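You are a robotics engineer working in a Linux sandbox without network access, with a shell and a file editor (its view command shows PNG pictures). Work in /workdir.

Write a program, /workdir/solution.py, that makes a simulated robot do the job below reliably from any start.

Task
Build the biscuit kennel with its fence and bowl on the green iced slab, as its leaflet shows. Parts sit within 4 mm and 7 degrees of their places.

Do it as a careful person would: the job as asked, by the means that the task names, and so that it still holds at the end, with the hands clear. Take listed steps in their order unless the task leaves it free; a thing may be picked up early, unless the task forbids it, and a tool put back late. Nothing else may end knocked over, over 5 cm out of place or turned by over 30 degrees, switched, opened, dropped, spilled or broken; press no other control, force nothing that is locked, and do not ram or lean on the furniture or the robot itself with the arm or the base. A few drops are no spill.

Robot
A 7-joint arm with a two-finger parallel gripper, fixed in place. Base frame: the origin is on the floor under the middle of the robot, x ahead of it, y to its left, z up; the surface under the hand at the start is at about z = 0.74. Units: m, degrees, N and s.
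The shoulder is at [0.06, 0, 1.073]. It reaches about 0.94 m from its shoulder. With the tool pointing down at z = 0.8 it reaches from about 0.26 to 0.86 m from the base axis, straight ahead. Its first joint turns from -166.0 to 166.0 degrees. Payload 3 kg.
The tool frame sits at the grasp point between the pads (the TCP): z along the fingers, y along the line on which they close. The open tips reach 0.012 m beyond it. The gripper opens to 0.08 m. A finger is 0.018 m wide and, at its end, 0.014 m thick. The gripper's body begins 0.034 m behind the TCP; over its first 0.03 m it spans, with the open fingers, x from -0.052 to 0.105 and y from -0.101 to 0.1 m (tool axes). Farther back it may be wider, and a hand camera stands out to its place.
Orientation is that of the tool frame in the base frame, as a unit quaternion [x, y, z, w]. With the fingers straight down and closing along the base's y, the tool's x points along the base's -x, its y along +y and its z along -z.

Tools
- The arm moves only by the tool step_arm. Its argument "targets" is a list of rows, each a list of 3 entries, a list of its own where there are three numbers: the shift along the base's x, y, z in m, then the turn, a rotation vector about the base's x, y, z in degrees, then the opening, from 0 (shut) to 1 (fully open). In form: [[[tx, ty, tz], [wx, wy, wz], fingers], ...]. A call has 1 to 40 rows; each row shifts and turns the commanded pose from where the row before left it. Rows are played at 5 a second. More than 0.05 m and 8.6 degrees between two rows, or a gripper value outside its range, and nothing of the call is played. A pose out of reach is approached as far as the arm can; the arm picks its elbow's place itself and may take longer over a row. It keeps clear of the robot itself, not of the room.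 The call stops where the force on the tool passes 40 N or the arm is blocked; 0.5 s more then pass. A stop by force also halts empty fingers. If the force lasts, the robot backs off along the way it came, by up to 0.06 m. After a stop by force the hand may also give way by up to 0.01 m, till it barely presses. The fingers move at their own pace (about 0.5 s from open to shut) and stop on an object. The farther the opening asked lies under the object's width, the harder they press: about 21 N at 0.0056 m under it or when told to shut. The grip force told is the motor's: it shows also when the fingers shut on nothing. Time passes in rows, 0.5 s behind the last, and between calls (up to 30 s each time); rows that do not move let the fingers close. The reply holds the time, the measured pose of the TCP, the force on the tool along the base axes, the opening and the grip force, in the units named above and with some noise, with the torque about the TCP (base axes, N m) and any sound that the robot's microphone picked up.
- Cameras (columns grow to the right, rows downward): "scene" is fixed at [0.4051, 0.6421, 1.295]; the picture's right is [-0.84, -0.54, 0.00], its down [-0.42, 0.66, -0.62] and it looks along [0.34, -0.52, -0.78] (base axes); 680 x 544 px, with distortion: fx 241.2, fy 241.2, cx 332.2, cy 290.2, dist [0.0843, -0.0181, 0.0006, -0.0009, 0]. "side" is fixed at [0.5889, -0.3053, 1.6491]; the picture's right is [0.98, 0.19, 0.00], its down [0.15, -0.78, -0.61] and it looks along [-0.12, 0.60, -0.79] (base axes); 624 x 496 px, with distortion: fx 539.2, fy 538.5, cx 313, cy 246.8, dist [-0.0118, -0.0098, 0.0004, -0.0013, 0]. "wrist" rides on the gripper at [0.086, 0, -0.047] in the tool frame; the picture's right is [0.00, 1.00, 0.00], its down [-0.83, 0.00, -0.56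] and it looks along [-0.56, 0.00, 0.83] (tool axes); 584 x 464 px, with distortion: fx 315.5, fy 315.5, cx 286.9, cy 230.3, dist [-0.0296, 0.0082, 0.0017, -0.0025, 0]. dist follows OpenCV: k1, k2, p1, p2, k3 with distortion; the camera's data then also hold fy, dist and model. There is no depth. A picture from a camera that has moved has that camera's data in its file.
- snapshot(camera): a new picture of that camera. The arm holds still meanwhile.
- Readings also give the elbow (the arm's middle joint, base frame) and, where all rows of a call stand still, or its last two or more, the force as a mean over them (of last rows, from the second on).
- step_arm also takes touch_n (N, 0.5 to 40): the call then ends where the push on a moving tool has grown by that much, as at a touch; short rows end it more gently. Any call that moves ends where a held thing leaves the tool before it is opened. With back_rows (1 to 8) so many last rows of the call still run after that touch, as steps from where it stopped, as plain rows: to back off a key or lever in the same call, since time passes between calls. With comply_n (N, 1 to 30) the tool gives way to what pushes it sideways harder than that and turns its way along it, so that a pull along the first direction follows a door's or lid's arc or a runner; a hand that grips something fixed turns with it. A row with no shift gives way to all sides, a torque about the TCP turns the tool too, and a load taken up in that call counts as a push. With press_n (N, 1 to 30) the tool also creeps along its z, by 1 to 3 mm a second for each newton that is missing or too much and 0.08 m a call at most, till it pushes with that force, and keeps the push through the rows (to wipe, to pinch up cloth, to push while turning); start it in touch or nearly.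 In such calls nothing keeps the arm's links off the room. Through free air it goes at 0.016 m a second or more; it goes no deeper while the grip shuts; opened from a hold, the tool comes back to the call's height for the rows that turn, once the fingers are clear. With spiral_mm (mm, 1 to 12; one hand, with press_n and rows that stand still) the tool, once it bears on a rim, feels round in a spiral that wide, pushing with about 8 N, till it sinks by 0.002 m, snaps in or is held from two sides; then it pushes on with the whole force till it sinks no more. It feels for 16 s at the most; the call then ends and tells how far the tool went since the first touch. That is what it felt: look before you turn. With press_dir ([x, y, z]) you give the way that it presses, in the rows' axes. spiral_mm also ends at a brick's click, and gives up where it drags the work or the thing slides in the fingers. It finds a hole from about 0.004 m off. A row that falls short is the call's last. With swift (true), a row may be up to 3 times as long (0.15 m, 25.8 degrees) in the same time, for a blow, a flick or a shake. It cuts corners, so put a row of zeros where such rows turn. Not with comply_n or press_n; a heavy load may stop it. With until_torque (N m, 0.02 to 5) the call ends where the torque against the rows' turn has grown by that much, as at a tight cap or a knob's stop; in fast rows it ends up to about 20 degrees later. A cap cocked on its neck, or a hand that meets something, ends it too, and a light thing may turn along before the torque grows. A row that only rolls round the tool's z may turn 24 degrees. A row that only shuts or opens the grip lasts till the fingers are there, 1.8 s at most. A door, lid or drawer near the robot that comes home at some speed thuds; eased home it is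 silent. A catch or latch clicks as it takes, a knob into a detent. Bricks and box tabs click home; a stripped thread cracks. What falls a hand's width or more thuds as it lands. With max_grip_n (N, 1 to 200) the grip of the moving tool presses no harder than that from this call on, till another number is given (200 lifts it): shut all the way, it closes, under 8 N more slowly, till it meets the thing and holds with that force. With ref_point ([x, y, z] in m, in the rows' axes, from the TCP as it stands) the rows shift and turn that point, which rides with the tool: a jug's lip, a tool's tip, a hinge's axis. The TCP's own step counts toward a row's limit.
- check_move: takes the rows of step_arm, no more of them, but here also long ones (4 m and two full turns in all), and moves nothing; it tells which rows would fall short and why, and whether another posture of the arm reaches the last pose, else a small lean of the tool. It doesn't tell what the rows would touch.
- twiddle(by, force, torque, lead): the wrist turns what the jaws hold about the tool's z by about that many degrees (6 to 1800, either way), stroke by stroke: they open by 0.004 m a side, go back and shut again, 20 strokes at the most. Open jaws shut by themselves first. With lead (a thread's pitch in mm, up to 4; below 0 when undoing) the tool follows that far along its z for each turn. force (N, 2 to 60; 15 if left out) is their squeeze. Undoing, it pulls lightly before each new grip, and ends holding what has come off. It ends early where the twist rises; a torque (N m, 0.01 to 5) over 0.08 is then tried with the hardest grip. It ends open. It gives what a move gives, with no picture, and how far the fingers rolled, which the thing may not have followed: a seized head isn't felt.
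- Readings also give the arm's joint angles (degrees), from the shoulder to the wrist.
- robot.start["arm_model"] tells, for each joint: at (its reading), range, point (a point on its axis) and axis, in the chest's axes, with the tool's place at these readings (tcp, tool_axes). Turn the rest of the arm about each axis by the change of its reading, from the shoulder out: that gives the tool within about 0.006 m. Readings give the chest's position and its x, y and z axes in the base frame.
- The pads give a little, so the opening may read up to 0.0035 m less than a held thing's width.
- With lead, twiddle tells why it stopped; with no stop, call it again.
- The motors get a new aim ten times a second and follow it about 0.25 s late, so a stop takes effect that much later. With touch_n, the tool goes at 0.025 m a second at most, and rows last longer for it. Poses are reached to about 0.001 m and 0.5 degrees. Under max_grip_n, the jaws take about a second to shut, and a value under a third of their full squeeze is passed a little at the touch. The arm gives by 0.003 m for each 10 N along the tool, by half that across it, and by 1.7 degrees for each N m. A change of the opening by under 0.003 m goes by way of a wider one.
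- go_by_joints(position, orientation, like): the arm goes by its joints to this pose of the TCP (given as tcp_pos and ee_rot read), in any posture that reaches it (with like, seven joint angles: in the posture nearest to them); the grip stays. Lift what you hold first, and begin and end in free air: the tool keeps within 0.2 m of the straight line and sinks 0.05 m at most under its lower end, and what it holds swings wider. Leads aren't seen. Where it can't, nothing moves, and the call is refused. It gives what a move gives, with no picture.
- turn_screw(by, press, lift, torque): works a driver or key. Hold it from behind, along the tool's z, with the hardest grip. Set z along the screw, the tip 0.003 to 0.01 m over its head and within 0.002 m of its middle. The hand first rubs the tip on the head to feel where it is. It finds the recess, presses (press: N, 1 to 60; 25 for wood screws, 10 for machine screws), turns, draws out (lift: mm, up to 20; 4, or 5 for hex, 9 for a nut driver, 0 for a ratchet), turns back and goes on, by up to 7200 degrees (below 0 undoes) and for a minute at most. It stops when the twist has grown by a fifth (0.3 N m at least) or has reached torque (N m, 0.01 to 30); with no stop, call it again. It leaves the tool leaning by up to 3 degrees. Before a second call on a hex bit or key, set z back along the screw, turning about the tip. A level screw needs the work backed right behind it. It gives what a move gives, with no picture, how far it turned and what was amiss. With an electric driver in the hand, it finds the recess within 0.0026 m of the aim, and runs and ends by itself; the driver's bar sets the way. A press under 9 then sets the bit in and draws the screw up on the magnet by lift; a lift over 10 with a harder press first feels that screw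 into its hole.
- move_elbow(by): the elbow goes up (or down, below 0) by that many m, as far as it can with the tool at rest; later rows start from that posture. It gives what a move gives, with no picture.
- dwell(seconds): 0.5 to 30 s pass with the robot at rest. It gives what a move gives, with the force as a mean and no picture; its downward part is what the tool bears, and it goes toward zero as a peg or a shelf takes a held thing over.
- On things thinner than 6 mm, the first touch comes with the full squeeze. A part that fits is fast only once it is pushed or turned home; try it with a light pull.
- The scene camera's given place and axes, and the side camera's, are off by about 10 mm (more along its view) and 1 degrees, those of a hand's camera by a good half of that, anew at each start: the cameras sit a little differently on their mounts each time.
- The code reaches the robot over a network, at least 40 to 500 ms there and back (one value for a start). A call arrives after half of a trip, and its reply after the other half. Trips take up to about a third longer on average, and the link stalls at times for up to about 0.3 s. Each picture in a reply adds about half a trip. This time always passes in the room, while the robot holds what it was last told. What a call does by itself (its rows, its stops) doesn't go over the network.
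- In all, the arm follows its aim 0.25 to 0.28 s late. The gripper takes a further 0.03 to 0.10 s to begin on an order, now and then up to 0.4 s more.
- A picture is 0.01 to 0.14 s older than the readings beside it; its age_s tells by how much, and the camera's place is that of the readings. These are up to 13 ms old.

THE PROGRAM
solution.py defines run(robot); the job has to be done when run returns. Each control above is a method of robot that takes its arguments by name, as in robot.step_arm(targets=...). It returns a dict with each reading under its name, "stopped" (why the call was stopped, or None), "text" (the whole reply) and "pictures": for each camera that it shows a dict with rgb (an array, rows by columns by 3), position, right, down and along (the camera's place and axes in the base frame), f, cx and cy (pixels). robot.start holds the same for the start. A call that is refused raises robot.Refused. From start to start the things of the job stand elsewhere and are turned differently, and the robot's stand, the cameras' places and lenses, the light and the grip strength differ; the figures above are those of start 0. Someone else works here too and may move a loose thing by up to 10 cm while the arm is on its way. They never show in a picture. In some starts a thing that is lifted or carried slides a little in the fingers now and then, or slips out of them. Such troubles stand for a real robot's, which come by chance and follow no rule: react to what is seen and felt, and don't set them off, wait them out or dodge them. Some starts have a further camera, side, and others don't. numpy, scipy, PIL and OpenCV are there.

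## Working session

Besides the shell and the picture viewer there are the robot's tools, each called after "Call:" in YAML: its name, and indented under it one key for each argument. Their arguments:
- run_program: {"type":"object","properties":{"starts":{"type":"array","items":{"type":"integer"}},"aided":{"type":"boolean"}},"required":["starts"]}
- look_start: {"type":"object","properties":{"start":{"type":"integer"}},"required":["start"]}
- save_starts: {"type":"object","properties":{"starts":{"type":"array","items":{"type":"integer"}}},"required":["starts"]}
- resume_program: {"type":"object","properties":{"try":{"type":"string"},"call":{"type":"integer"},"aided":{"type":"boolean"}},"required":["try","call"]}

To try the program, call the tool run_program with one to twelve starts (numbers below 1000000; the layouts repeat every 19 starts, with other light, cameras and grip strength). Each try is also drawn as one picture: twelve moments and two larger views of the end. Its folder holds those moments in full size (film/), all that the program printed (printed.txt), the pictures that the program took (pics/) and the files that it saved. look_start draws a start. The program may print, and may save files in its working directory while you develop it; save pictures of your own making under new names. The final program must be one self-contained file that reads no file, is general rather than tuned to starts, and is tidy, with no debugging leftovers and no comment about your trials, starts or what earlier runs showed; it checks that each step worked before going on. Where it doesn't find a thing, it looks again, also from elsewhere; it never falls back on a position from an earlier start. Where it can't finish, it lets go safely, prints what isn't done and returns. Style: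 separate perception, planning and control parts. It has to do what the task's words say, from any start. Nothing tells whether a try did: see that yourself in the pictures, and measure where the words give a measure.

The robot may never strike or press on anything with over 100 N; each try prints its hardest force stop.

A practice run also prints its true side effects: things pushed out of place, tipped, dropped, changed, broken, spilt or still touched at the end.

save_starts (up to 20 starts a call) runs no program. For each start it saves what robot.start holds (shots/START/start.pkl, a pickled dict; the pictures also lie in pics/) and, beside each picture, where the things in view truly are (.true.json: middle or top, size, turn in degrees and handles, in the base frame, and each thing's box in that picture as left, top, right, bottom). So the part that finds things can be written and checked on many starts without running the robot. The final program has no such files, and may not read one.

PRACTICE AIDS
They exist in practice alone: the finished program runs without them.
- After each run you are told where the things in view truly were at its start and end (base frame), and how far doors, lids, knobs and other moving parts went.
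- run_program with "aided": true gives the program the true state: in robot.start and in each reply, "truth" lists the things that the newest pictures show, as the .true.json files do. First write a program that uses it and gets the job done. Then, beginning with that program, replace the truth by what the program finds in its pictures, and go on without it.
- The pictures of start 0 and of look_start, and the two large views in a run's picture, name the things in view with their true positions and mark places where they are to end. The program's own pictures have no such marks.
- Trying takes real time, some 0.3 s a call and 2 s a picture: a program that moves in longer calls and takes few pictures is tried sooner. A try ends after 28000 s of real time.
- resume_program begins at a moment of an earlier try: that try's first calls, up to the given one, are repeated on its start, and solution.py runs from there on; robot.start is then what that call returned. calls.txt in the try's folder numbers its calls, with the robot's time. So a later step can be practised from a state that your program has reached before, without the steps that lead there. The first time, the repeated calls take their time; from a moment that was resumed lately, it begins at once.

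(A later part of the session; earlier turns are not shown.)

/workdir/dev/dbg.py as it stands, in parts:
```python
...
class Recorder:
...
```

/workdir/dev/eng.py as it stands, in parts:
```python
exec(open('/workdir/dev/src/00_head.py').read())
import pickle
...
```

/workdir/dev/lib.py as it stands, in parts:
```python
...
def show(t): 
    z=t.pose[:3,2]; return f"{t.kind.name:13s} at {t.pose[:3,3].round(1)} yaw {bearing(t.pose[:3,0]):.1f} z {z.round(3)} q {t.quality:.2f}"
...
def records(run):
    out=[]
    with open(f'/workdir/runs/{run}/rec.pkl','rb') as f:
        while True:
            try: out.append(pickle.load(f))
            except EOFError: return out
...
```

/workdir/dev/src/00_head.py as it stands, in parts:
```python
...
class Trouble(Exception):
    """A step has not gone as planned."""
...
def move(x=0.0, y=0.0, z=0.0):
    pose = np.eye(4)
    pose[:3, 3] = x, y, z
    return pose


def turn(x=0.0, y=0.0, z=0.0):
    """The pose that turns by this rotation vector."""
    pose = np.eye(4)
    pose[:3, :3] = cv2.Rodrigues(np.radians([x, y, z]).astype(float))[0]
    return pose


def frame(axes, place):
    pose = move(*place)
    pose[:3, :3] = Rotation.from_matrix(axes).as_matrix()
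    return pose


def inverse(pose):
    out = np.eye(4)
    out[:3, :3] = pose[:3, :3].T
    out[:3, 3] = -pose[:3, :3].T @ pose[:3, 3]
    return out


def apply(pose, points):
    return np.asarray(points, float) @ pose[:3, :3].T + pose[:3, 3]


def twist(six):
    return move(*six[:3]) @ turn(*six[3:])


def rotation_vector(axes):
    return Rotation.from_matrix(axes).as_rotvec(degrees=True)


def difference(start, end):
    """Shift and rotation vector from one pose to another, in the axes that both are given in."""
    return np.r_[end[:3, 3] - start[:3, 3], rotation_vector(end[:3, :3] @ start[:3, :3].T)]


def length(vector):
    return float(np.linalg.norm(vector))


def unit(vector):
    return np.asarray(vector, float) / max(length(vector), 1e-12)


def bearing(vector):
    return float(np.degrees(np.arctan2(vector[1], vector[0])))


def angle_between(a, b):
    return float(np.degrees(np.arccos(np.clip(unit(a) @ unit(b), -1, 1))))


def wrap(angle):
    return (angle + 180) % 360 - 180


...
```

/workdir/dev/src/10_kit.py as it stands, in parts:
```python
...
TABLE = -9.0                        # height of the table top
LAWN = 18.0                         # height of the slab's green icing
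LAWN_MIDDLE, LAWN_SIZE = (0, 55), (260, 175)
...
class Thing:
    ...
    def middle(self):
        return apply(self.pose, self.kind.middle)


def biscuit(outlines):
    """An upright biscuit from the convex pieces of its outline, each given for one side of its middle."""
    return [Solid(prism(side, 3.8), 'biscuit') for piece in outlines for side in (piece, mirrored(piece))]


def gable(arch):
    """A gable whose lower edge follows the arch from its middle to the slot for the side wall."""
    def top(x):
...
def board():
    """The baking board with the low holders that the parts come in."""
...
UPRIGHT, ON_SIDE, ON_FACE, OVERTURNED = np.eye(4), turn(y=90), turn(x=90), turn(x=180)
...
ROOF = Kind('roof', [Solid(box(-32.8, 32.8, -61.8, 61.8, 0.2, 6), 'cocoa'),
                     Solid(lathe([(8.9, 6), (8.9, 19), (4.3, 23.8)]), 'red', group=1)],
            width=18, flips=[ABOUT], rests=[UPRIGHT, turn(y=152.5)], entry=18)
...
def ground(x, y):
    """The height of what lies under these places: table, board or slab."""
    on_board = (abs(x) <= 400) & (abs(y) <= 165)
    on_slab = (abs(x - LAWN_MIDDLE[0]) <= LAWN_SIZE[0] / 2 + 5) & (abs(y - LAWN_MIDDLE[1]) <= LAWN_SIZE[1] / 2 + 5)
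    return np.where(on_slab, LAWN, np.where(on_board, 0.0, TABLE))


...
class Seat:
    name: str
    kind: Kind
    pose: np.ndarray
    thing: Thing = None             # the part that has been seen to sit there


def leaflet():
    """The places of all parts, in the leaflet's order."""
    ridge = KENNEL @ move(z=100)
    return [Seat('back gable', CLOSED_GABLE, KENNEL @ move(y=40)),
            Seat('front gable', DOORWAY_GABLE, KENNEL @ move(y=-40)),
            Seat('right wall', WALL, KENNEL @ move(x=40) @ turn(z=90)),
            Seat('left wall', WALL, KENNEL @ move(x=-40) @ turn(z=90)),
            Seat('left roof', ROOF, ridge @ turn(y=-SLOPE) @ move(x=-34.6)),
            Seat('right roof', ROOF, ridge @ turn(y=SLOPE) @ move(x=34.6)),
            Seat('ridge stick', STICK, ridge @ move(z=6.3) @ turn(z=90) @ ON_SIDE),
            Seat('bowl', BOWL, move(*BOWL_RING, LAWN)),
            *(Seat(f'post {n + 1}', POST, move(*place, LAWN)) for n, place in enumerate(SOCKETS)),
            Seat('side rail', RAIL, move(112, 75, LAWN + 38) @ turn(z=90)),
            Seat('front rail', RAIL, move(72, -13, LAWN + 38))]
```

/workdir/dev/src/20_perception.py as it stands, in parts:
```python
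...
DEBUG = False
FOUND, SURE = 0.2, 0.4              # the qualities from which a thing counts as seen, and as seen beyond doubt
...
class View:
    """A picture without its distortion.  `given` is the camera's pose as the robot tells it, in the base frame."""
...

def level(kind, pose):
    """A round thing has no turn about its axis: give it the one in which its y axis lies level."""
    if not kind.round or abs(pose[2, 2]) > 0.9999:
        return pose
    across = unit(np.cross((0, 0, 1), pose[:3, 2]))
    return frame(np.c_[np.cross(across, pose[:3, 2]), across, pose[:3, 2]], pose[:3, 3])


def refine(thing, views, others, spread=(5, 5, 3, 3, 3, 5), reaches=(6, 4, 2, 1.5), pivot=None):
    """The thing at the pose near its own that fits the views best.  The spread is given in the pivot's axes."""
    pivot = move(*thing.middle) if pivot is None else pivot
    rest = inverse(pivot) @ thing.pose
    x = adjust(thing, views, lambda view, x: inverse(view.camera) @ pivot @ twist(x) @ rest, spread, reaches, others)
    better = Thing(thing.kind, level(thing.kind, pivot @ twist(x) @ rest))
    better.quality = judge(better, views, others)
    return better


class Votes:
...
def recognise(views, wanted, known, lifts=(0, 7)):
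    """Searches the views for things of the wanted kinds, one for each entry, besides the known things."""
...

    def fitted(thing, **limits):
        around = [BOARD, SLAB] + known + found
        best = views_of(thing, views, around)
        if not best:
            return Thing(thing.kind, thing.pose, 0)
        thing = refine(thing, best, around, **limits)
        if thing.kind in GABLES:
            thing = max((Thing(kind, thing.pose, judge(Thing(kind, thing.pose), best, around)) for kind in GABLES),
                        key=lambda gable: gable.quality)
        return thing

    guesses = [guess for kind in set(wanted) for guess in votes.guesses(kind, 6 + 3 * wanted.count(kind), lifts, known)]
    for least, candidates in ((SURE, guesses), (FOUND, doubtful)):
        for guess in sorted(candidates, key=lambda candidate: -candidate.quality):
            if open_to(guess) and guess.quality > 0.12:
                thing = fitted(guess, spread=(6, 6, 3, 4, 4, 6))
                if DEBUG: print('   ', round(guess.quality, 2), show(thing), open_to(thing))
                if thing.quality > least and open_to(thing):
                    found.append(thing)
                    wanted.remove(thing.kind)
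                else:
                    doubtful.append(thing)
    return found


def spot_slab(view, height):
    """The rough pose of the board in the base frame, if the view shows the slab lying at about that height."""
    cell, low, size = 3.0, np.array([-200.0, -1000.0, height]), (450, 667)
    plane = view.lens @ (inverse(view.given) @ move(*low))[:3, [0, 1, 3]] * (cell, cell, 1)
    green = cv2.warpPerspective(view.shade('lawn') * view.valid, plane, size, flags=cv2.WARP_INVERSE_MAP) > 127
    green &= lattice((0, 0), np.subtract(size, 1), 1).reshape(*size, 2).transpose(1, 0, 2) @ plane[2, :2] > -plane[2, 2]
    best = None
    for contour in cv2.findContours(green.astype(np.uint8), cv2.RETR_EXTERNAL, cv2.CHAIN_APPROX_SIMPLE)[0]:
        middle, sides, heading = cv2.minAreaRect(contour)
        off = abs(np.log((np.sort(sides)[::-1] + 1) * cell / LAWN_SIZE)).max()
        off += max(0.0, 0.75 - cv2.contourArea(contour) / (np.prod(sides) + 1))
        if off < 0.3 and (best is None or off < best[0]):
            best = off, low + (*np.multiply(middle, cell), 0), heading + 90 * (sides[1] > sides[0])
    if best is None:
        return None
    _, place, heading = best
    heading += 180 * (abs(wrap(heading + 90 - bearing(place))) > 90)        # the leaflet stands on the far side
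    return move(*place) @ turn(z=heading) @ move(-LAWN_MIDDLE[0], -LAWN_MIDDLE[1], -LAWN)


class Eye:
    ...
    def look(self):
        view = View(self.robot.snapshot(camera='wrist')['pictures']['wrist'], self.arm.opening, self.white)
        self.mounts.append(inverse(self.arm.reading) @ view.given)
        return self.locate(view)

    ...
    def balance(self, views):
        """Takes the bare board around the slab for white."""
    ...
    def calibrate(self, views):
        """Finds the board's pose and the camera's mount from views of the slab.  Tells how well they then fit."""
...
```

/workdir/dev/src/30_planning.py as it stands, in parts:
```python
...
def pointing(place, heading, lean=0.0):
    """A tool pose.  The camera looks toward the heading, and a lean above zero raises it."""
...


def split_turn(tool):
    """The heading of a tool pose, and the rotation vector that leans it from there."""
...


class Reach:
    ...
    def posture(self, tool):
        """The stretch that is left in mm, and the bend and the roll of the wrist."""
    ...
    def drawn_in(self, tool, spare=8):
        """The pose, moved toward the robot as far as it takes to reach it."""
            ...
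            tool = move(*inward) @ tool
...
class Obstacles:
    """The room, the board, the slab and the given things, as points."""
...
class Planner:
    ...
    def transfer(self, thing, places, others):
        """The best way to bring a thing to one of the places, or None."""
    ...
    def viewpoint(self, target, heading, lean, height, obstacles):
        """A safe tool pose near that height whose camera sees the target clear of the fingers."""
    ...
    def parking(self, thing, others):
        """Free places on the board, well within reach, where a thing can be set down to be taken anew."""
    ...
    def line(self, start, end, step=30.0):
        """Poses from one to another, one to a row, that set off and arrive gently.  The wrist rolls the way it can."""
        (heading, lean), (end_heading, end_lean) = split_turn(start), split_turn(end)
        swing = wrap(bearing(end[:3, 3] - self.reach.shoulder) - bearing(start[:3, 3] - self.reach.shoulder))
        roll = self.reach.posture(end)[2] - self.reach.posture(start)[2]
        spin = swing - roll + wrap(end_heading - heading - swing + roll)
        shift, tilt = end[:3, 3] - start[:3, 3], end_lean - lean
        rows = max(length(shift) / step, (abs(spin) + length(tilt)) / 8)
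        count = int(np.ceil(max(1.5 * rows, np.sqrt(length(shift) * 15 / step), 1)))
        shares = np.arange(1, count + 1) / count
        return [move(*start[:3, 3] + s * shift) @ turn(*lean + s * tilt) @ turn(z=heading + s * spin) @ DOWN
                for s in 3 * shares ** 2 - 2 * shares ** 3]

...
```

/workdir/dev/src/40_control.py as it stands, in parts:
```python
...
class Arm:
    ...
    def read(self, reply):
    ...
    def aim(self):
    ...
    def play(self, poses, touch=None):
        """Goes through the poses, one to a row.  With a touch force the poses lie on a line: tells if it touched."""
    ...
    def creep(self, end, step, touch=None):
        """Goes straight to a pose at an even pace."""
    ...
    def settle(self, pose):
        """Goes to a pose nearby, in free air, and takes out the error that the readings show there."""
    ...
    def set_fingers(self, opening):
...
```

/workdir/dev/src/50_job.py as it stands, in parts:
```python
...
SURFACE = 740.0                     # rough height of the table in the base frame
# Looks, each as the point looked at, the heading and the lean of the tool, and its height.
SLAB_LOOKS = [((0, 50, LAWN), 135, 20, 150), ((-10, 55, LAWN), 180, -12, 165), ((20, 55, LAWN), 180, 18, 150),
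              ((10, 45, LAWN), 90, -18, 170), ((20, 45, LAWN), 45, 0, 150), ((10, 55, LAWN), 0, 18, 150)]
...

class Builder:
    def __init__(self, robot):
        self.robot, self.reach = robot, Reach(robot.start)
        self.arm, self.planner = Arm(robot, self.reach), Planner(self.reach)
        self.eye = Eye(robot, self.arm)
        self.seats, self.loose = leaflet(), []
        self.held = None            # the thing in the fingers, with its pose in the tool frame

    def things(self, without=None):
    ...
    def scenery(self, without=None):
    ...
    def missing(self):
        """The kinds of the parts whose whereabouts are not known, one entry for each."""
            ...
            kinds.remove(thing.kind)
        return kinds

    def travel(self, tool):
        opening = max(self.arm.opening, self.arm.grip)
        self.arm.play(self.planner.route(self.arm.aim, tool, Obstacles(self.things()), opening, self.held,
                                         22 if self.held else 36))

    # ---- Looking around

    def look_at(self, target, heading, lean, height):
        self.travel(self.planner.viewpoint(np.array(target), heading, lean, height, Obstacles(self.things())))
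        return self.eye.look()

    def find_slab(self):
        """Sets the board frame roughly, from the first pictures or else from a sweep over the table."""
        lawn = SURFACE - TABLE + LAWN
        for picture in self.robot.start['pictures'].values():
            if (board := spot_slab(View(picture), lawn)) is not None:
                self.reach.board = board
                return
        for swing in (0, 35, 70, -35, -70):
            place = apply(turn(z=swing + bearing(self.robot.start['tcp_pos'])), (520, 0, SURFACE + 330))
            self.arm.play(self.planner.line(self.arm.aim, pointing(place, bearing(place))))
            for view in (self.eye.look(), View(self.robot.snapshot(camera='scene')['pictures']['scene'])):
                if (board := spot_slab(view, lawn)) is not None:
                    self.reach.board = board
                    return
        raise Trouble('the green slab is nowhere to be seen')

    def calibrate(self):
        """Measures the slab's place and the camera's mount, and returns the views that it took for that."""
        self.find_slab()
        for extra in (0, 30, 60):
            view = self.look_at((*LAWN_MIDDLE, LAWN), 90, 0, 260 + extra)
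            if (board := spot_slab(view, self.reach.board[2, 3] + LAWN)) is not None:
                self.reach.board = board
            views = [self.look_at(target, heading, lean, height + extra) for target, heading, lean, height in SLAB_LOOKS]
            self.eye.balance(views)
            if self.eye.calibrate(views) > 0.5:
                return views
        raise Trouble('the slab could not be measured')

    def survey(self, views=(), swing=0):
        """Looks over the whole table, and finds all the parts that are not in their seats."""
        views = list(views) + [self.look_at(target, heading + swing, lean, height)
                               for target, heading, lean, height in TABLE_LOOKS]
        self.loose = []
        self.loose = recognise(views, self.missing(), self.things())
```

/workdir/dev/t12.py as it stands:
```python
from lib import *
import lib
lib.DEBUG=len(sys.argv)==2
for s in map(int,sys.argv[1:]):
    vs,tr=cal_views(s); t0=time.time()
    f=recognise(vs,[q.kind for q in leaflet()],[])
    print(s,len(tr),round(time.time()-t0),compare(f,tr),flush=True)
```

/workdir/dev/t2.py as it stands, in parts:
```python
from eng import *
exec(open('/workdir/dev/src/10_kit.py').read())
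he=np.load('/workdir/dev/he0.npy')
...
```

View /workdir/dev/a.png

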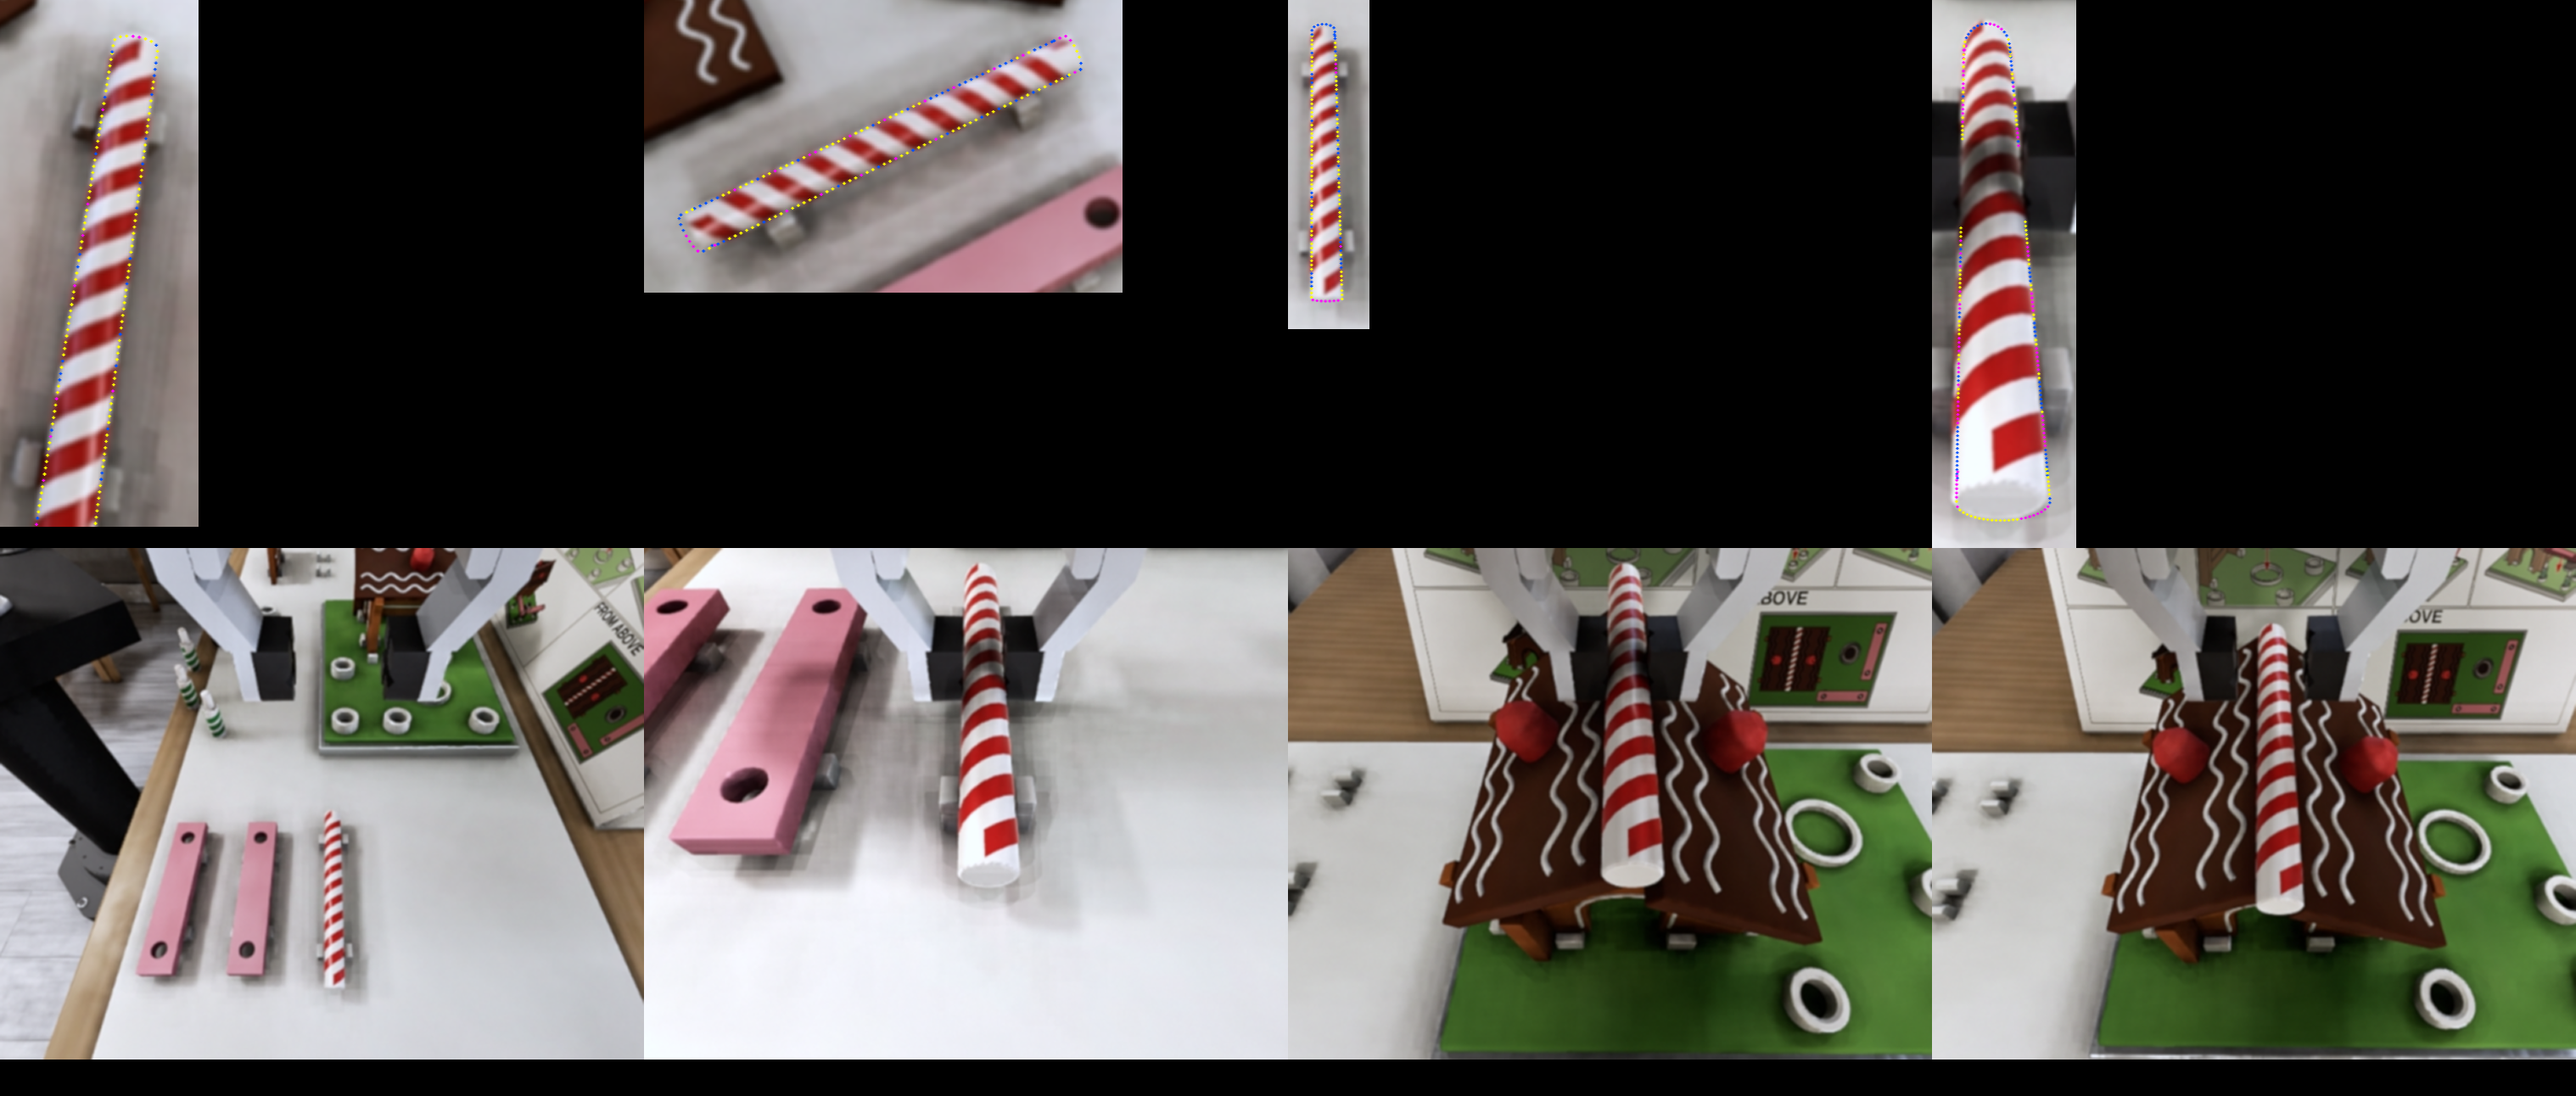

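```bash
cd /workdir/dev; python - <<'E'
p='src/20_perception.py'; s=open(p).read()
a=s.index('def level('); b=s.index('def refine(')
s=s[:a]+'''def settled(thing):
    """Takes the noise out of the tilt of a thing that rests in one of its usual ways."""
    kind, pose = thing.kind, thing.pose
    if kind.round and abs(pose[2, 2]) < 0.7:
        across = unit(np.cross((0, 0, 1), pose[:3, 2]))
        pose = frame(np.c_[np.cross(across, pose[:3, 2]), across, pose[:3, 2]], pose[:3, 3])
    for rest, flip in itertools.product(kind.rests, [UPRIGHT] + kind.flips):
        up = pose[:3, :3] @ (rest @ flip)[2, :3]
        if angle_between(up, (0, 0, 1)) < min(5, 150 / kind.radius):
            pose = move(*thing.middle) @ swing(up, (0, 0, 1)) @ move(*-thing.middle) @ pose
    return Thing(kind, pose, thing.quality)


'''+s[b:]
s=s.replace("better = Thing(thing.kind, level(thing.kind, pivot @ twist(x) @ rest))","better = Thing(thing.kind, pivot @ twist(x) @ rest)")
s=s.replace("def refine(thing, views, others, spread=(5, 5, 3, 3, 3, 5), reaches=(6, 4, 2, 1.5), pivot=None):","def refine(thing, views, others, spread=(6, 6, 3, 4, 4, 6), reaches=None, pivot=None):")
s=s.replace("""    rest = inverse(pivot) @ thing.pose
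""","""    rest, reaches = inverse(pivot) @ thing.pose, reaches or (3 + thing.kind.radius / 8, 6, 4, 2, 1.5)
""")
s=s.replace("    def fitted(thing, **limits):","    def fitted(thing):").replace("thing = refine(thing, best, around, **limits)","thing = settled(refine(thing, best, around))").replace("fitted(guess, spread=(6, 6, 3, 4, 4, 6))","fitted(guess)")
s=s.replace('''def spot_slab(''','''def refine_held(held, view, others):
    """The thing in the fingers, with its pose in the tool frame.  It may have slid or swung between the pads."""
    spread = 4, 0.4, 4, 0.7, 5, 4 if held.kind is ROOF else 0.7
    best = None
    for slide, tip in ((0, 0), (6, 0), (0, 10), (0, -10), (12, 0), (-6, 0), (5, 20), (5, -20), (5, 35), (5, -35)):
        guess = Thing(held.kind, view.tool @ move(z=slide) @ turn(y=tip) @ held.pose)
        seen = refine(guess, [view], others, spread, (6, 4, 2.5, 1.5, 1), view.tool)
        if best is None or seen.quality > best.quality + 0.03:
            best = seen
        if best.quality > SURE:
            break
    return Thing(held.kind, inverse(view.tool) @ best.pose, best.quality)


def spot_slab(''')
open(p,'w').write(s)

p='src/00_head.py'; s=open(p).read()
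s=s.replace('''def wrap(angle):''','''def swing(start, end):
    """The smallest turn that takes one direction into another."""
    return turn(*unit(np.cross(start, end)) * angle_between(start, end))


def wrap(angle):''')
open(p,'w').write(s)

p='src/10_kit.py'; s=open(p).read()
s=s.replace('''        return apply(self.pose, self.kind.middle)

''','''        return apply(self.pose, self.kind.middle)

    def off(self, place):
        """How far it is from a place, and by what angle."""
        turns = [(inverse(place @ flip) @ self.pose)[:3, :3] for flip in [UPRIGHT] + self.kind.flips]
        angles = [angle_between(axes[:, 2], (0, 0, 1)) if self.kind.round else length(rotation_vector(axes))
                  for axes in turns]
        return length(self.middle - apply(place, self.kind.middle)), min(angles)

''',1)
s=s.replace('''    thing: Thing = None             # the part that has been seen to sit there
''','''    drop: float = 0.0               # the part is let go this much higher, where the fingers have no room
    thing: Thing = None             # the part that has been seen to sit there
    failures: int = 0
''')
s=s.replace("turn(z=90) @ ON_SIDE),","turn(z=90) @ ON_SIDE, drop=4),")
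open(p,'w').write(s)

p='src/30_planning.py'; s=open(p).read()
s=s.replace("""        swing = wrap(bearing(end""","""        sweep = wrap(bearing(end""").replace("spin = swing - roll + wrap(end_heading - heading - swing + roll)","spin = sweep - roll + wrap(end_heading - heading - sweep + roll)")
open(p,'w').write(s)

p='src/40_control.py'; s=open(p).read()
s+='''
    def feel(self):
        """The mean force on the tool at rest."""
        self.play([self.aim] * 3)
        return self.force
'''
open(p,'w').write(s)

p='src/50_job.py'; s=open(p).read()
a=s.index('SLAB_LOOKS = '); b=s.index('class Builder')
s=s[:a]+'''SLAB_LOOKS = [((-40, 50), 135, 20, 150), ((-30, 55), 180, -12, 165), ((40, 55), 180, 18, 150),
              ((60, 45), 90, -18, 170), ((-20, 45), 45, 0, 150), ((30, 55), 0, 18, 150)]
TABLE_LOOKS = [((330, 80), 10, 0, 165), ((320, 40), 75, -5, 165), ((300, -100), 50, -5, 160), ((190, -120), 0, -10, 150),
               ((50, -120), 0, -12, 150), ((-90, -120), 10, -12, 150), ((-230, -135), 15, -8, 160),
               ((-240, -10), 0, 0, 180), ((-230, 75), 20, 0, 190), ((-310, -120), 90, -5, 150),
               ((-280, 115), 180, 0, 185), ((-290, 20), 180, 0, 180), ((-300, -65), 180, -5, 170),
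               ((-320, -150), 170, -8, 165), ((-150, -120), 170, -12, 150), ((0, -120), 170, -12, 150),
               ((150, -110), 150, -10, 150)]
NEAR_ENOUGH = 2.8, 4.5              # how far from its seat a part may be measured, and by what angle
NUDGES = [(0, 0), (0, 0), (0, 1.3), (0, -1.3), (1.3, 0), (-1.3, 0), (1.7, 1.7), (-1.7, -1.7), (1.7, -1.7), (-1.7, 1.7),
          (0, 2.8), (0, -2.8), (2.8, 0), (-2.8, 0)]
GIVE = np.array([0.15, 0.15, 0.3])  # of the arm, in mm for each newton
TRIES = 6


'''+s[b:]
a=s.index('    # ---- Looking around')
s=s[:a]+'''    # ---- Looking around

    def look_at(self, spot, heading, lean, height):
        target = np.r_[spot, ground(*spot)]
        self.travel(self.planner.viewpoint(target, heading, lean, height, Obstacles(self.things())))
        return self.eye.look()

    def find_slab(self):
        """Sets the board frame roughly, from the first pictures or else from a sweep over the table."""
        lawn = SURFACE - TABLE + LAWN
        for picture in self.robot.start['pictures'].values():
            if (board := spot_slab(View(picture), lawn)) is not None:
                self.reach.board = board
                return
        for sweep in (0, 35, 70, -35, -70):
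            place = apply(turn(z=sweep + bearing(self.robot.start['tcp_pos'])), (520, 0, SURFACE + 330))
            self.arm.play(self.planner.line(self.arm.aim, pointing(place, bearing(place))))
            for view in (self.eye.look(), View(self.robot.snapshot(camera='scene')['pictures']['scene'])):
                if (board := spot_slab(view, lawn)) is not None:
                    self.reach.board = board
                    return
        raise Trouble('the green slab is nowhere to be seen')

    def look_over_slab(self):
        """Measures the slab's place and the camera's mount, and returns the views that it took for that."""
        self.find_slab()
        for extra in (0, 30, 60):
            view = self.look_at(LAWN_MIDDLE, 90, 0, 260 + extra)
            if (board := spot_slab(view, self.reach.board[2, 3] + LAWN)) is not None:
                self.reach.board = board
            views = [self.look_at(spot, heading, lean, height + extra) for spot, heading, lean, height in SLAB_LOOKS]
            self.eye.balance(views)
            if self.eye.calibrate(views) > 0.5:
                return views
        raise Trouble('the slab could not be measured')

    def look_over_table(self, sweep=0, extra=0):
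        return [self.look_at(spot, np.clip(heading + sweep, -15, 195), lean, height + extra)
                for spot, heading, lean, height in TABLE_LOOKS]

    def look_around(self, spot, height=170):
        return [self.look_at(spot, heading, -5, height) for heading in (0, 60, 120, 180)]

    def take_stock(self):
        """Measures the slab, and finds the parts."""
        views = self.look_over_slab() + self.look_over_table()
        self.eye.calibrate(views)
        self.loose = recognise(views, self.missing(), [])
        if self.missing():
            self.loose += recognise(views + self.look_over_table(30, -15), self.missing(), self.things())

    def search(self, spot):
        """Looks for the missing parts around a spot, and then, if need be, all over the table."""
        count, views = len(self.missing()), self.look_around(spot)
        self.loose += recognise(views, self.missing(), self.things())
        if len(self.missing()) == count:
            views += self.look_over_table(np.random.default_rng(len(self.eye.mounts)).uniform(-30, 30))
            self.loose = []
            self.loose = recognise(views + self.look_around(LAWN_MIDDLE, 200), self.missing(), self.things())

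    def examine(self, thing, lookouts):
        """Measures a loose thing from two poses.  If it is not there, it is struck off and searched for."""
        views = []
        for tool in lookouts:
            self.arm.play(self.planner.line(self.arm.aim, tool))
            views.append(self.eye.look())
            seen = settled(refine(thing, views, self.scenery(without=thing)))
            if DEBUG: print('     examine', show(seen), thing.off(seen.pose))
            if seen.quality < FOUND / 2:
                break
        if seen.quality < FOUND:
            self.loose.remove(thing)
            self.search(thing.middle[:2])
            raise Trouble(f'the {thing.kind.name} is not where it was')
        thing.pose = seen.pose

    def regard_held(self):
        """Measures how the part lies in the fingers, and returns it as it is in the room."""
        seen = refine_held(self.held, self.eye.look(), self.scenery())
        if DEBUG: print('     held', difference(self.held.pose, seen.pose), round(seen.quality, 2))
        if seen.quality > FOUND:
            self.held = seen
        return Thing(seen.kind, self.arm.pose @ self.held.pose)

    # ---- Handling one part

    def choose(self, seat):
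        """The transfer that brings a part to the seat, or else to a place where it can be taken in a better way."""
        if not any(thing.kind is seat.kind for thing in self.loose):
            self.search(seat.pose[:2, 3])
        parts = sorted((thing for thing in self.loose if thing.kind is seat.kind), key=lambda t: t.off(seat.pose)[0])
        for thing in parts:
            if plan := self.planner.transfer(thing, [move(z=seat.drop) @ seat.pose], self.things(without=thing)):
                return plan
        for thing in parts:
            others = self.things(without=thing)
            if plan := self.planner.transfer(thing, self.planner.parking(thing, others), others):
                return plan
        raise Trouble(f'there is no {seat.kind.name} that the hand can take')

    def pick(self, plan):
        thing, arm = plan.thing, self.arm
        expected = thing.pose
        lookouts = self.planner.lookouts(thing.pose @ plan.pick, plan.opening, Obstacles(self.things()))
        arm.grip = plan.opening
        self.travel(lookouts[0])
        self.examine(thing, lookouts)
        if np.any(np.array(thing.off(expected)) > (5, 8)):
            raise Trouble(f'the {thing.kind.name} has shifted')
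        tool = thing.pose @ plan.pick
        arm.settle(self.reach.drawn_in(tool @ move(z=-30), 3))
        if arm.creep(tool, 3, touch=4):
            raise Trouble(f'the fingers touched something on their way to the {thing.kind.name}')
        arm.set_fingers(0)
        if DEBUG: print('     gripped', arm.opening, arm.force, difference(tool, arm.pose))
        if abs(arm.opening - (thing.kind.width - 1)) > 2.5:
            raise Trouble(f'the fingers have not closed on the {thing.kind.name}')
        self.loose.remove(thing)
        self.held = Thing(thing.kind, inverse(arm.pose) @ thing.pose @ plan.pick @ inverse(plan.hold))
        arm.creep(move(z=20) @ arm.aim, 4)

    def lower(self, place, drop):
        """Lowers the held part onto a place.  Where it meets something early, it gives way or tries a little aside."""
        arm, kind = self.arm, self.held.kind
        height = kind.entry
        for nudge in NUDGES:
            tool = move(*nudge) @ place @ inverse(self.held.pose)
            arm.settle(move(z=height) @ tool)
            free = arm.feel()
            for _ in range(5):
                arm.creep(move(z=tool[2, 3] - arm.aim[2, 3] - (0 if drop else 3)) @ arm.aim, 1.5, touch=3.5)
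                push, height = arm.feel() - free, arm.pose[2, 3] - tool[2, 3]
                if DEBUG: print('     touch', nudge, round(height, 1), push, difference(tool, arm.pose))
                arm.creep(move(*push * GIVE * (1.3, 1.3, 0.8)) @ arm.aim, 3)
                if height < 1.2 or length(push[:2]) < 1.5:
                    break
            part = self.regard_held()
            height = (apply(part.pose, kind.corners) - apply(place, kind.corners))[:, 2].max()
            if DEBUG: print('     down', round(height, 1), np.round(part.off(place), 1))
            if height < 2.2 and np.all(np.array(part.off(place)) < (3.5, 4)):
                return
            arm.creep(move(z=3) @ arm.aim, 3)
            height = min(max(height, 0) + 3, kind.entry)
        raise Trouble(f'the {kind.name} does not go in')

    def let_go(self):
        """Opens the fingers and draws them back.  Returns the part, which is then among the loose things."""
        thing = Thing(self.held.kind, self.arm.pose @ self.held.pose)
        self.held = None
        self.loose.append(thing)
        self.arm.set_fingers(thing.kind.width + 9)
        self.arm.creep(self.reach.drawn_in(self.arm.aim @ move(z=-30), 3), 5)
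        return thing

    def fill(self, seat):
        """Brings a part to the seat, or at least nearer to it."""
        plan = self.choose(seat)
        if DEBUG: print(f'{seat.name}: cost {plan.cost:.1f} from {plan.thing.middle}', *(f'h {split_turn(T)[0]:.0f} lean {length(split_turn(T)[1]):.0f} post {np.round(self.reach.posture(T))}' for T in (plan.thing.pose @ plan.pick, plan.place @ plan.hold)))
        self.pick(plan)
        self.travel(move(z=seat.kind.entry + 4) @ plan.place @ inverse(self.held.pose))
        self.regard_held()
        self.lower(plan.place, seat.drop)
        tool = self.arm.aim
        thing = self.let_go()
        self.examine(thing, self.planner.lookouts(tool, self.arm.grip, Obstacles(self.things()))[::-1])
        if DEBUG: print('   seated', np.round(thing.off(seat.pose), 1))
        if np.all(np.array(thing.off(seat.pose)) < NEAR_ENOUGH):
            self.loose.remove(thing)
            seat.thing = thing

    def recover(self):
        """Frees the hand after a step has gone wrong."""
        arm = self.arm
        if self.held and arm.opening < self.held.kind.width - 4:
            spot, self.held = apply(arm.pose @ self.held.pose, self.held.kind.middle)[:2], None
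            arm.set_fingers(30)
            arm.creep(self.reach.drawn_in(arm.aim @ move(z=-30), 3), 5)
            self.search(spot)
        elif self.held:
            arm.creep(move(z=-arm.aim[2, 3]) @ arm.aim, 2, touch=3)
            self.let_go()
        else:
            if arm.grip == 0:
                arm.set_fingers(arm.opening + 14)
            arm.creep(self.reach.drawn_in(arm.aim @ move(z=-30), 3), 5)

    # ---- The whole job

    def build(self):
        self.take_stock()
        if DEBUG: print('stock', [k.name for k in self.missing()], [round(t.quality, 2) for t in self.loose])
        while seat := next((seat for seat in self.seats if not seat.thing and seat.failures < TRIES), None):
            seat.failures += 1
            try:
                self.fill(seat)
            except Trouble as trouble:
                print(f'{seat.name}: {trouble}')
                self.recover()
        self.travel(self.planner.viewpoint(np.array([0, 50, 0]), 90, 0, 280, Obstacles(self.things())))
'''
open(p,'w').write(s)
E
cat > main.py <<'E'
def run(robot):
    global DEBUG
    r = Recorder(robot); b = r.b = Builder(r); t0 = time.process_time(); DEBUG = True
    try: b.build()
    except Exception: traceback.print_exc(file=sys.stdout)
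    print('END', [s.name for s in b.seats if not s.thing], 'clock', r.clock, 'calls', r.n, 'cpu', round(time.process_time() - t0))
E
sed -i "s/if DEBUG: print('   ', round(guess.quality/if DEBUG == 2: print('   ', round(guess.quality/" src/20_perception.py; sed -i 's/lib.DEBUG=len(sys.argv)==2/lib.DEBUG=2*(len(sys.argv)==2)/' t12.py
./build.sh dev/dbg.py dev/main.py; python - <<'E'
from lib import *
for s in (21,29,36):
    r=records(f'008_start{s}'); print(s,[round(e['reply']['joint angles'][2]) for e in r[1:] if 'joint angles' in e['reply']])
print(r[-2]['reply']['text'])
E
```

```text
1402 solution.py
21 [0, 2, 19, 6, 2, -7, -8, -13, -11, -17, -5, -4, 10, 8, 20, 16, -3]
29 [-18, -12, 4, -9, -15, -23, -21, -25, -24, -35, -21, -24, -9, -11, 2, 2, -18]
36 [17, 16, 33, 20, 17, 6, 6, 0, 6, 1, 14, 13, 28, 24, 36, 30, 16]
clock: 73.5
tcp_pos: [0.4793, 0.6001, 0.9389]
ee_rot: [-0.217, 0.975, 0.008, 0.042]
wrist_force: [1.0, 0.7, -0.5]
wrist_torque: [-0.01, 0.0, 0.04]
opening: 0.0798
grip_force: 0.0
joint angles: [43.6, 39.1, 15.5, 83.5, -15.0, 55.2, 38.5]
elbow: [0.234, 0.196, 1.2677]
joints allow a turn about the tool's z of: [90.0, -260.0]
chest position: [0.0, -0.0002, 1.073]
chest axes: [[1.0, 0.0, 0.0], [0.0, 1.0, 0.0], [0.0, 0.0, 1.0]]
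```

Call:
run_program:
  starts: [38]
  aided: true

```text
start 38: the program ran to its end; ended at 2688 s after 1260 calls; force stops 0; side effects: none; picture: runs/009_start38/film.png
truly, at the start (base frame, m): closed biscuit gable middle [0.419, 0.592, 0.799], turned -45.0 degrees; biscuit doorway gable middle [0.366, 0.539, 0.799], turned -45.0 degrees; biscuit side wall middle [0.313, 0.486, 0.78], turned -45.0 degrees; biscuit side wall middle [0.26, 0.433, 0.78], turned -45.0 degrees; dark biscuit roof middle [0.741, 0.228, 0.761], turned -45.0 degrees; dark biscuit roof middle [0.838, 0.157, 0.761], turned -134.0 degrees; red striped ridge stick middle [0.702, 0.111, 0.763], turned 45.0 degrees; green striped fence post middle [0.384, 0.197, 0.765], turned 127.0 degrees; green striped fence post middle [0.321, 0.282, 0.765], turned -143.0 degrees; green striped fence post middle [0.506, 0.149, 0.774], turned 91.0 degrees; green striped fence post middle [0.441, 0.159, 0.765], turned -148.0 degrees; pink wafer rail middle [0.663, 0.072, 0.76], turned -45.0 degrees; pink wafer rail middle [0.624, 0.033, 0.76], turned -45.0 degrees; little carob bowl middle [0.373, 0.251, 0.758], turned -179.0 degrees
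truly, at the end (base frame, m): closed biscuit gable middle [0.564, 0.425, 0.817], turned -45.0 degrees; biscuit doorway gable middle [0.508, 0.368, 0.817], turned -45.0 degrees; biscuit side wall middle [0.564, 0.368, 0.798], turned -135.0 degrees; biscuit side wall middle [0.508, 0.424, 0.798], turned -135.0 degrees; dark biscuit roof middle [0.511, 0.422, 0.857], turned -45.0 degrees; dark biscuit roof middle [0.838, 0.157, 0.761], turned -134.0 degrees; red striped ridge stick middle [0.575, 0.358, 0.836], turned -45.0 degrees; green striped fence post middle [0.511, 0.245, 0.756], turned -172.0 degrees; green striped fence post middle [0.6, 0.232, 0.792], turned -158.0 degrees; green striped fence post middle [0.493, 0.237, 0.756], turned 9.0 degrees; green striped fence post middle [0.611, 0.281, 0.774], turned 20.0 degrees; pink wafer rail middle [0.659, 0.295, 0.782], turned 43.0 degrees; pink wafer rail middle [0.661, 0.293, 0.79], turned 45.0 degrees; little carob bowl middle [0.626, 0.326, 0.776], turned 168.0 degrees; iced lawn slab middle [0.568, 0.358, 0.763], turned -45.0 degrees; white baking board middle [0.529, 0.32, 0.751], turned -45.0 degrees
-0.1] 0.8
     down -2.0 [2.3 0.5]
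     examine rail [112.2  67.7  47.7] yaw 89.5 tilt 3.8 q 0.74 (9.281143305307031, 3.662733339059487)
     examine rail [112.5  70.6  47.4] yaw 89.2 tilt 4.4 q 0.55 (7.553984118480287, 3.9787410615297283)
   seated [9.6 4.4]
side rail: cost 3.9 from [112.5  70.6  47.4] h 90 lean 12 post [177.  20. -20.] h 90 lean 16 post [182.  17. -22.]
     examine rail [109.9  70.5  46.1] yaw 88.3 tilt 3.6 q 0.50 (2.996923657074001, 1.2335060004657836)
     examine rail [112.4  69.8  47.3] yaw 88.8 tilt 6.5 q 0.53 (0.8080488821204821, 3.0178116429558988)
side rail: the fingers touched something on their way to the rail
side rail: cost 4.4 from [112.4  69.8  47.3] h 90 lean 13 post [180.  19. -18.] h 90 lean 16 post [182.  17. -22.]
     examine rail [112.6  70.   47.3] yaw 88.4 tilt 5.3 q 0.39 (0.2925879492017463, 1.7532146328258529)
     examine rail [111.6  67.1  49.4] yaw 88.6 tilt 10.5 q 0.47 (3.5890648408695713, 4.602942507095394)
side rail: the fingers touched something on their way to the rail
front rail: cost 4.4 from [111.6  67.1  49.4] h 90 lean 11 post [165.  29. -15.] h 180 lean 8 post [ 222.   34. -111.]
     examine rail [111.7  69.1  49.6] yaw 88.1 tilt 9.0 q 0.37 (2.0715658792564935, 1.8214463130086047)
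     examine rail [110.4  67.   52.1] yaw 87.9 tilt 12.8 q 0.42 (2.9589704867062347, 2.464671720602827)
front rail: the fingers touched something on their way to the rail
front rail: cost 4.9 from [110.4  67.   52.1] h 89 lean 12 post [162.  31. -13.] h 180 lean 8 post [ 222.   34. -111.]
     examine rail [110.7  68.8  52.1] yaw 87.1 tilt 12.0 q 0.34 (1.8823932365257234, 1.589615476376581)
     examine rail [110.1  67.4  53.3] yaw 86.9 tilt 14.2 q 0.34 (1.2811322898450714, 1.7615425496703672)
front rail: the fingers touched something on their way to the rail
front rail: cost 5.1 from [110.1  67.4  53.3] h 89 lean 16 post [182.  20. -13.] h 180 lean 16 post [ 211.   39. -114.]
     examine rail [109.9  65.6  53.4] yaw 87.0 tilt 12.6 q 0.31 (1.8033121343021723, 1.6554051321197698)
     examine rail [109.8  64.9  53.3] yaw 87.4 tilt 17.0 q 0.40 (2.4723099431590647, 4.10259245965268)
front rail: the fingers touched something on their way to the rail
front rail: there is no rail that the hand can take
front rail: there is no rail that the hand can take
front rail: there is no rail that the hand can take
END ['right roof', 'ridge stick', 'post 1', 'post 3', 'post 4', 'side rail', 'front rail'] clock 2687.5 calls 1260 cpu 468
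```

```bash
cd /workdir; wc runs/009_start38/printed.txt; sed -E 's/([0-9]\.[0-9])[0-9]{5,}/\1/g' runs/009_start38/printed.txt | cut -c1-170 | head -90
```

```text
  358  4106 23449 runs/009_start38/printed.txt
stock [] [0.86, 0.78, 0.72, 0.67, 0.49, 0.85, 0.59, 0.47, 0.56, 0.44, 0.46, 0.62, 0.41, 0.25]
back gable: cost 1.1 from [-270.   115.4   49.7] h 180 lean 0 post [113.  45. -76.] h 180 lean 0 post [147.  43. -95.]
     examine closed gable [-270.   115.4   -0.6] yaw 180.0 tilt 0.0 q 0.48 (0.2, 0.0)
     examine closed gable [-269.9  115.2   -0.1] yaw 179.9 tilt 0.0 q 0.67 (0.3, 0.0)
     gripped 7.5 [-0.4  0.4 -0.1] [-0.4 -0.3 -0.5  0.1 -0.3 -0.1]
     held [-0.3 -0.4  0.9  0.5  0.1  0.4] 0.88
     touch (0, 0) -0.9 [ 1.3 -1.6  2.5] [-0.8  0.6 -0.9 -0.1 -0.2  0.1]
     held [-2.3  0.1 -0.6 -0.1 -1.6  0. ] 0.87
     down 1.9 [1.4 1.4]
     examine closed gable [-49.5  99.4  17.8] yaw -180.0 tilt 0.0 q 0.86 (1.8, 1.4)
     examine closed gable [-49.7  99.4  17.7] yaw -180.0 tilt 0.0 q 0.65 (1.6, 1.4)
   seated [0.7 0. ]
front gable: cost 1.1 from [-270.1   40.4   49.6] h 180 lean 0 post [186.  36. -75.] h 180 lean 0 post [226.  34. -96.]
     examine doorway gable [-270.    40.2   -0.5] yaw 179.9 tilt 0.0 q 0.77 (0.1, 0.0)
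     examine doorway gable [-270.    40.2   -0.3] yaw 179.9 tilt 0.0 q 0.75 (0.1, 0.0)
     gripped 7.5 [-0.2  0.1 -0.2] [ 0.3 -1.1  0.3  0.1  0.1 -0.3]
     held [ 0.1  0.4 -0.3  0.6  0.1  0.5] 0.88
     touch (0, 0) 0.0 [-0.6  0.4  2. ] [-0.3  0.   0.  -0.1  0.2 -0.1]
     held [-2.2  0.1 -1.3 -0.1 -1.8  0.1] 0.89
     down 3.6 [1.7 2. ]
     touch (0, 0) 2.4 [ 2.  -1.1 -1.6] [ 0.3 -0.6  2.4  0.1  0.2  0.3]
     touch (0, 0) 2.2 [ 2.6  0.8 -0.7] [ 0.4 -0.9  2.2  0.1  0.2  0.2]
     touch (0, 0) 2.2 [ 1.8  0.4 -1.3] [ 0.4 -0.8  2.2  0.1  0.2  0.3]
     touch (0, 0) 1.4 [ 1.6 -0.3 -1.8] [ 1.6 -0.1  1.4  0.2  0.3  0.3]
     touch (0, 0) 1.1 [ 2.1  0.3 -0.6] [1.9 0.6 1.1 0.2 0.2 0.3]
     held [-2.3  0.2  0.9 -0.2 -1.4  0.3] 0.92
     down 2.1 [1.  1.6]
     examine doorway gable [-47.7  20.4  18.1] yaw -179.9 tilt 0.0 q 0.89 (1.5, 1.6)
     examine doorway gable [-48.3  20.3  17.4] yaw -179.8 tilt 0.0 q 0.82 (1.3, 1.6)
   seated [1.9 0.2]
right wall: cost 1.2 from [-270.1  -34.6   30.9] h 180 lean 0 post [254.  26. -72.] h 90 lean 0 post [180.  36.  -9.]
     examine side wall [-270.   -34.8   -0.6] yaw 180.0 tilt 0.0 q 0.43 (0.4, 0.1)
     examine side wall [-269.9  -34.9    0.2] yaw 179.9 tilt 0.0 q 0.63 (0.4, 0.0)
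     gripped 7.3 [-0.6  0.1 -0.3] [-1.  -0.5 -0.8 -0.2 -0.2 -0.1]
     held [-0.8  0.7  0.7 -0.2  0.1  0.2] 0.85
     touch (0, 0) -0.4 [ 0.4 -1.   1.8] [-0.   0.4 -0.4 -0.2  0.1  0.1]
     held [ 0.6  0.2  0.7 -0.1  0.9 -0.2] 0.84
     down -0.1 [1.2 1.1]
     examine side wall [-10.   59.8  18.3] yaw 90.2 tilt 0.0 q 0.90 (1.5, 1.0)
     examine side wall [-9.6 60.  17.8] yaw 90.1 tilt 0.0 q 0.72 (1.1, 1.0)
   seated [0.4 0.1]
left wall: cost 1.2 from [-270.1 -109.7   30.9] h 180 lean 0 post [325.  19. -70.] h 90 lean 0 post [187.  35.  -1.]
     examine side wall [-270.1 -109.9   -0.4] yaw 179.8 tilt 0.0 q 0.43 (0.4, 0.0)
     examine side wall [-270.1 -109.8   -0.5] yaw 179.8 tilt 0.0 q 0.61 (0.4, 0.1)
     gripped 7.4 [-0.5  0.4  0.1] [ 0.2 -0.2 -0.   0.2  0.1  0.1]
     held [-0.3  0.4 -0.1 -0.1  0.3 -0.1] 0.9
     touch (0, 0) -0.5 [ 1.9  0.2 -0.4] [-0.6 -0.2 -0.5  0.1 -0.2  0.1]
     held [ 0.1 -0.1  0.2  0.1  0.3 -0. ] 0.8
     down -0.3 [0.8 0.3]
     examine side wall [-90.   59.4  19.3] yaw 90.1 tilt 0.0 q 0.87 (2.0, 0.3)
     examine side wall [-89.5  59.8  18. ] yaw 90.0 tilt 0.0 q 0.68 (1.1, 0.3)
   seated [0.5 0. ]
left roof: cost 3.6 from [215.1  85.1  12.1] h 105 lean 0 post [ 81.  44. -42.] h 105 lean 35 post [180.  49.  -5.]
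     examine roof [214.9  84.9   0.2] yaw -0.1 tilt 0.0 q 0.96 (0.2, 0.0)
     examine roof [215.   84.9   0.3] yaw -0.1 tilt 0.0 q 0.97 (0.2, 0.0)
     gripped 16.7 [ 0.   0.1 -0.2] [ 0.1 -0.4 -0.1  0.   0.1  0.4]
     held [-0.6  0.8  2.4 -0.9 -0.1 -0.6] 0.56
     touch (0, 0) -2.9 [ 1.5 -0.8  0.7] [-1.3  0.  -2.9 -0.1 -0.3  0.2]
     held [ 0.1 -0.8 -1.2  0.6 -0.9  0.9] 0.62
     down 0.1 [1.8 1.4]
     examine roof [-78.3  60.2  97.8] yaw 0.2 tilt 34.8 q 0.85 (1.5, 1.3)
     examine roof [-78.3  60.1  97.9] yaw 0.2 tilt 34.9 q 0.85 (1.6, 1.3)
   seated [0.2 0.3]
right roof: there is no roof that the hand can take
right roof: there is no roof that the hand can take
right roof: there is no roof that the hand can take
right roof: there is no roof that the hand can take
right roof: there is no roof that the hand can take
right roof: there is no roof that the hand can take
ridge stick: cost 1.2 from [273.5 -25.6  14. ] h -0 lean 0 post [146.  35.  55.] h 90 lean 15 post [179.  46. -10.]
     examine ridge stick [271.2 -25.3  14.1] yaw 179.3 tilt 90.0 q 0.53 (2.3, 0.5)
     examine ridge stick [271.9 -25.3  14.2] yaw 179.8 tilt 90.0 q 0.55 (1.5, 0.0)
     gripped 11.2 [-0.7  0.   0.7] [-0.5 -0.1  0.  -0.   0.  -0.2]
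     held [ 2.3 -0.1 -2.2  0.  -0.5  0.1] 0.47
     touch (0, 0) -0.0 [ 1.3 -0.4 -0.3] [ 0.1 -0.6 -0.   0.2  0.1 -0. ]
     held [-0.2 -0.2  2.4  0.   2.1  0.3] 0.44
     down -0.3 [2.5 1.9]
     examine ridge stick [-51.8  55.6 126.1] yaw -88.7 tilt 90.0 q 0.00 (4.2, 2.1)
ridge stick: the ridge stick is not where it was
ridge stick: there is no ridge stick that the hand can take
ridge stick: there is no ridge stick that the hand can take
ridge stick: there is no ridge stick that the hand can take
ridge stick: there is no ridge stick that the hand can take
ridge stick: there is no ridge stick that the hand can take
bowl: cost 6.0 from [ -62.4 -159.     9.1] h -151 lean 8 post [ 377.   16. -129.] h -165 lean 8 post [ 135.   44. -123.]
     examine bowl [ -61.5 -159.1    0.7] yaw -0.8 tilt 0.0 q 0.89 (1.1, 0.0)
     examine bowl [ -61.5 -159.     0.5] yaw -2.0 tilt 0.0 q 0.84 (0.9, 0.0)
     gripped 30.9 [-1.4  0.  -0.2] [ 0.2 -0.1  0.5  0.1 -0.  -0.2]
     held [-0.9  0.5  0.6 -0.4  0.5  0.1] 0.56
     touch (0, 0) 0.2 [ 0.6  0.3 -0.6] [ 0.7  0.   0.2  0.2 -0.   0.1]
```

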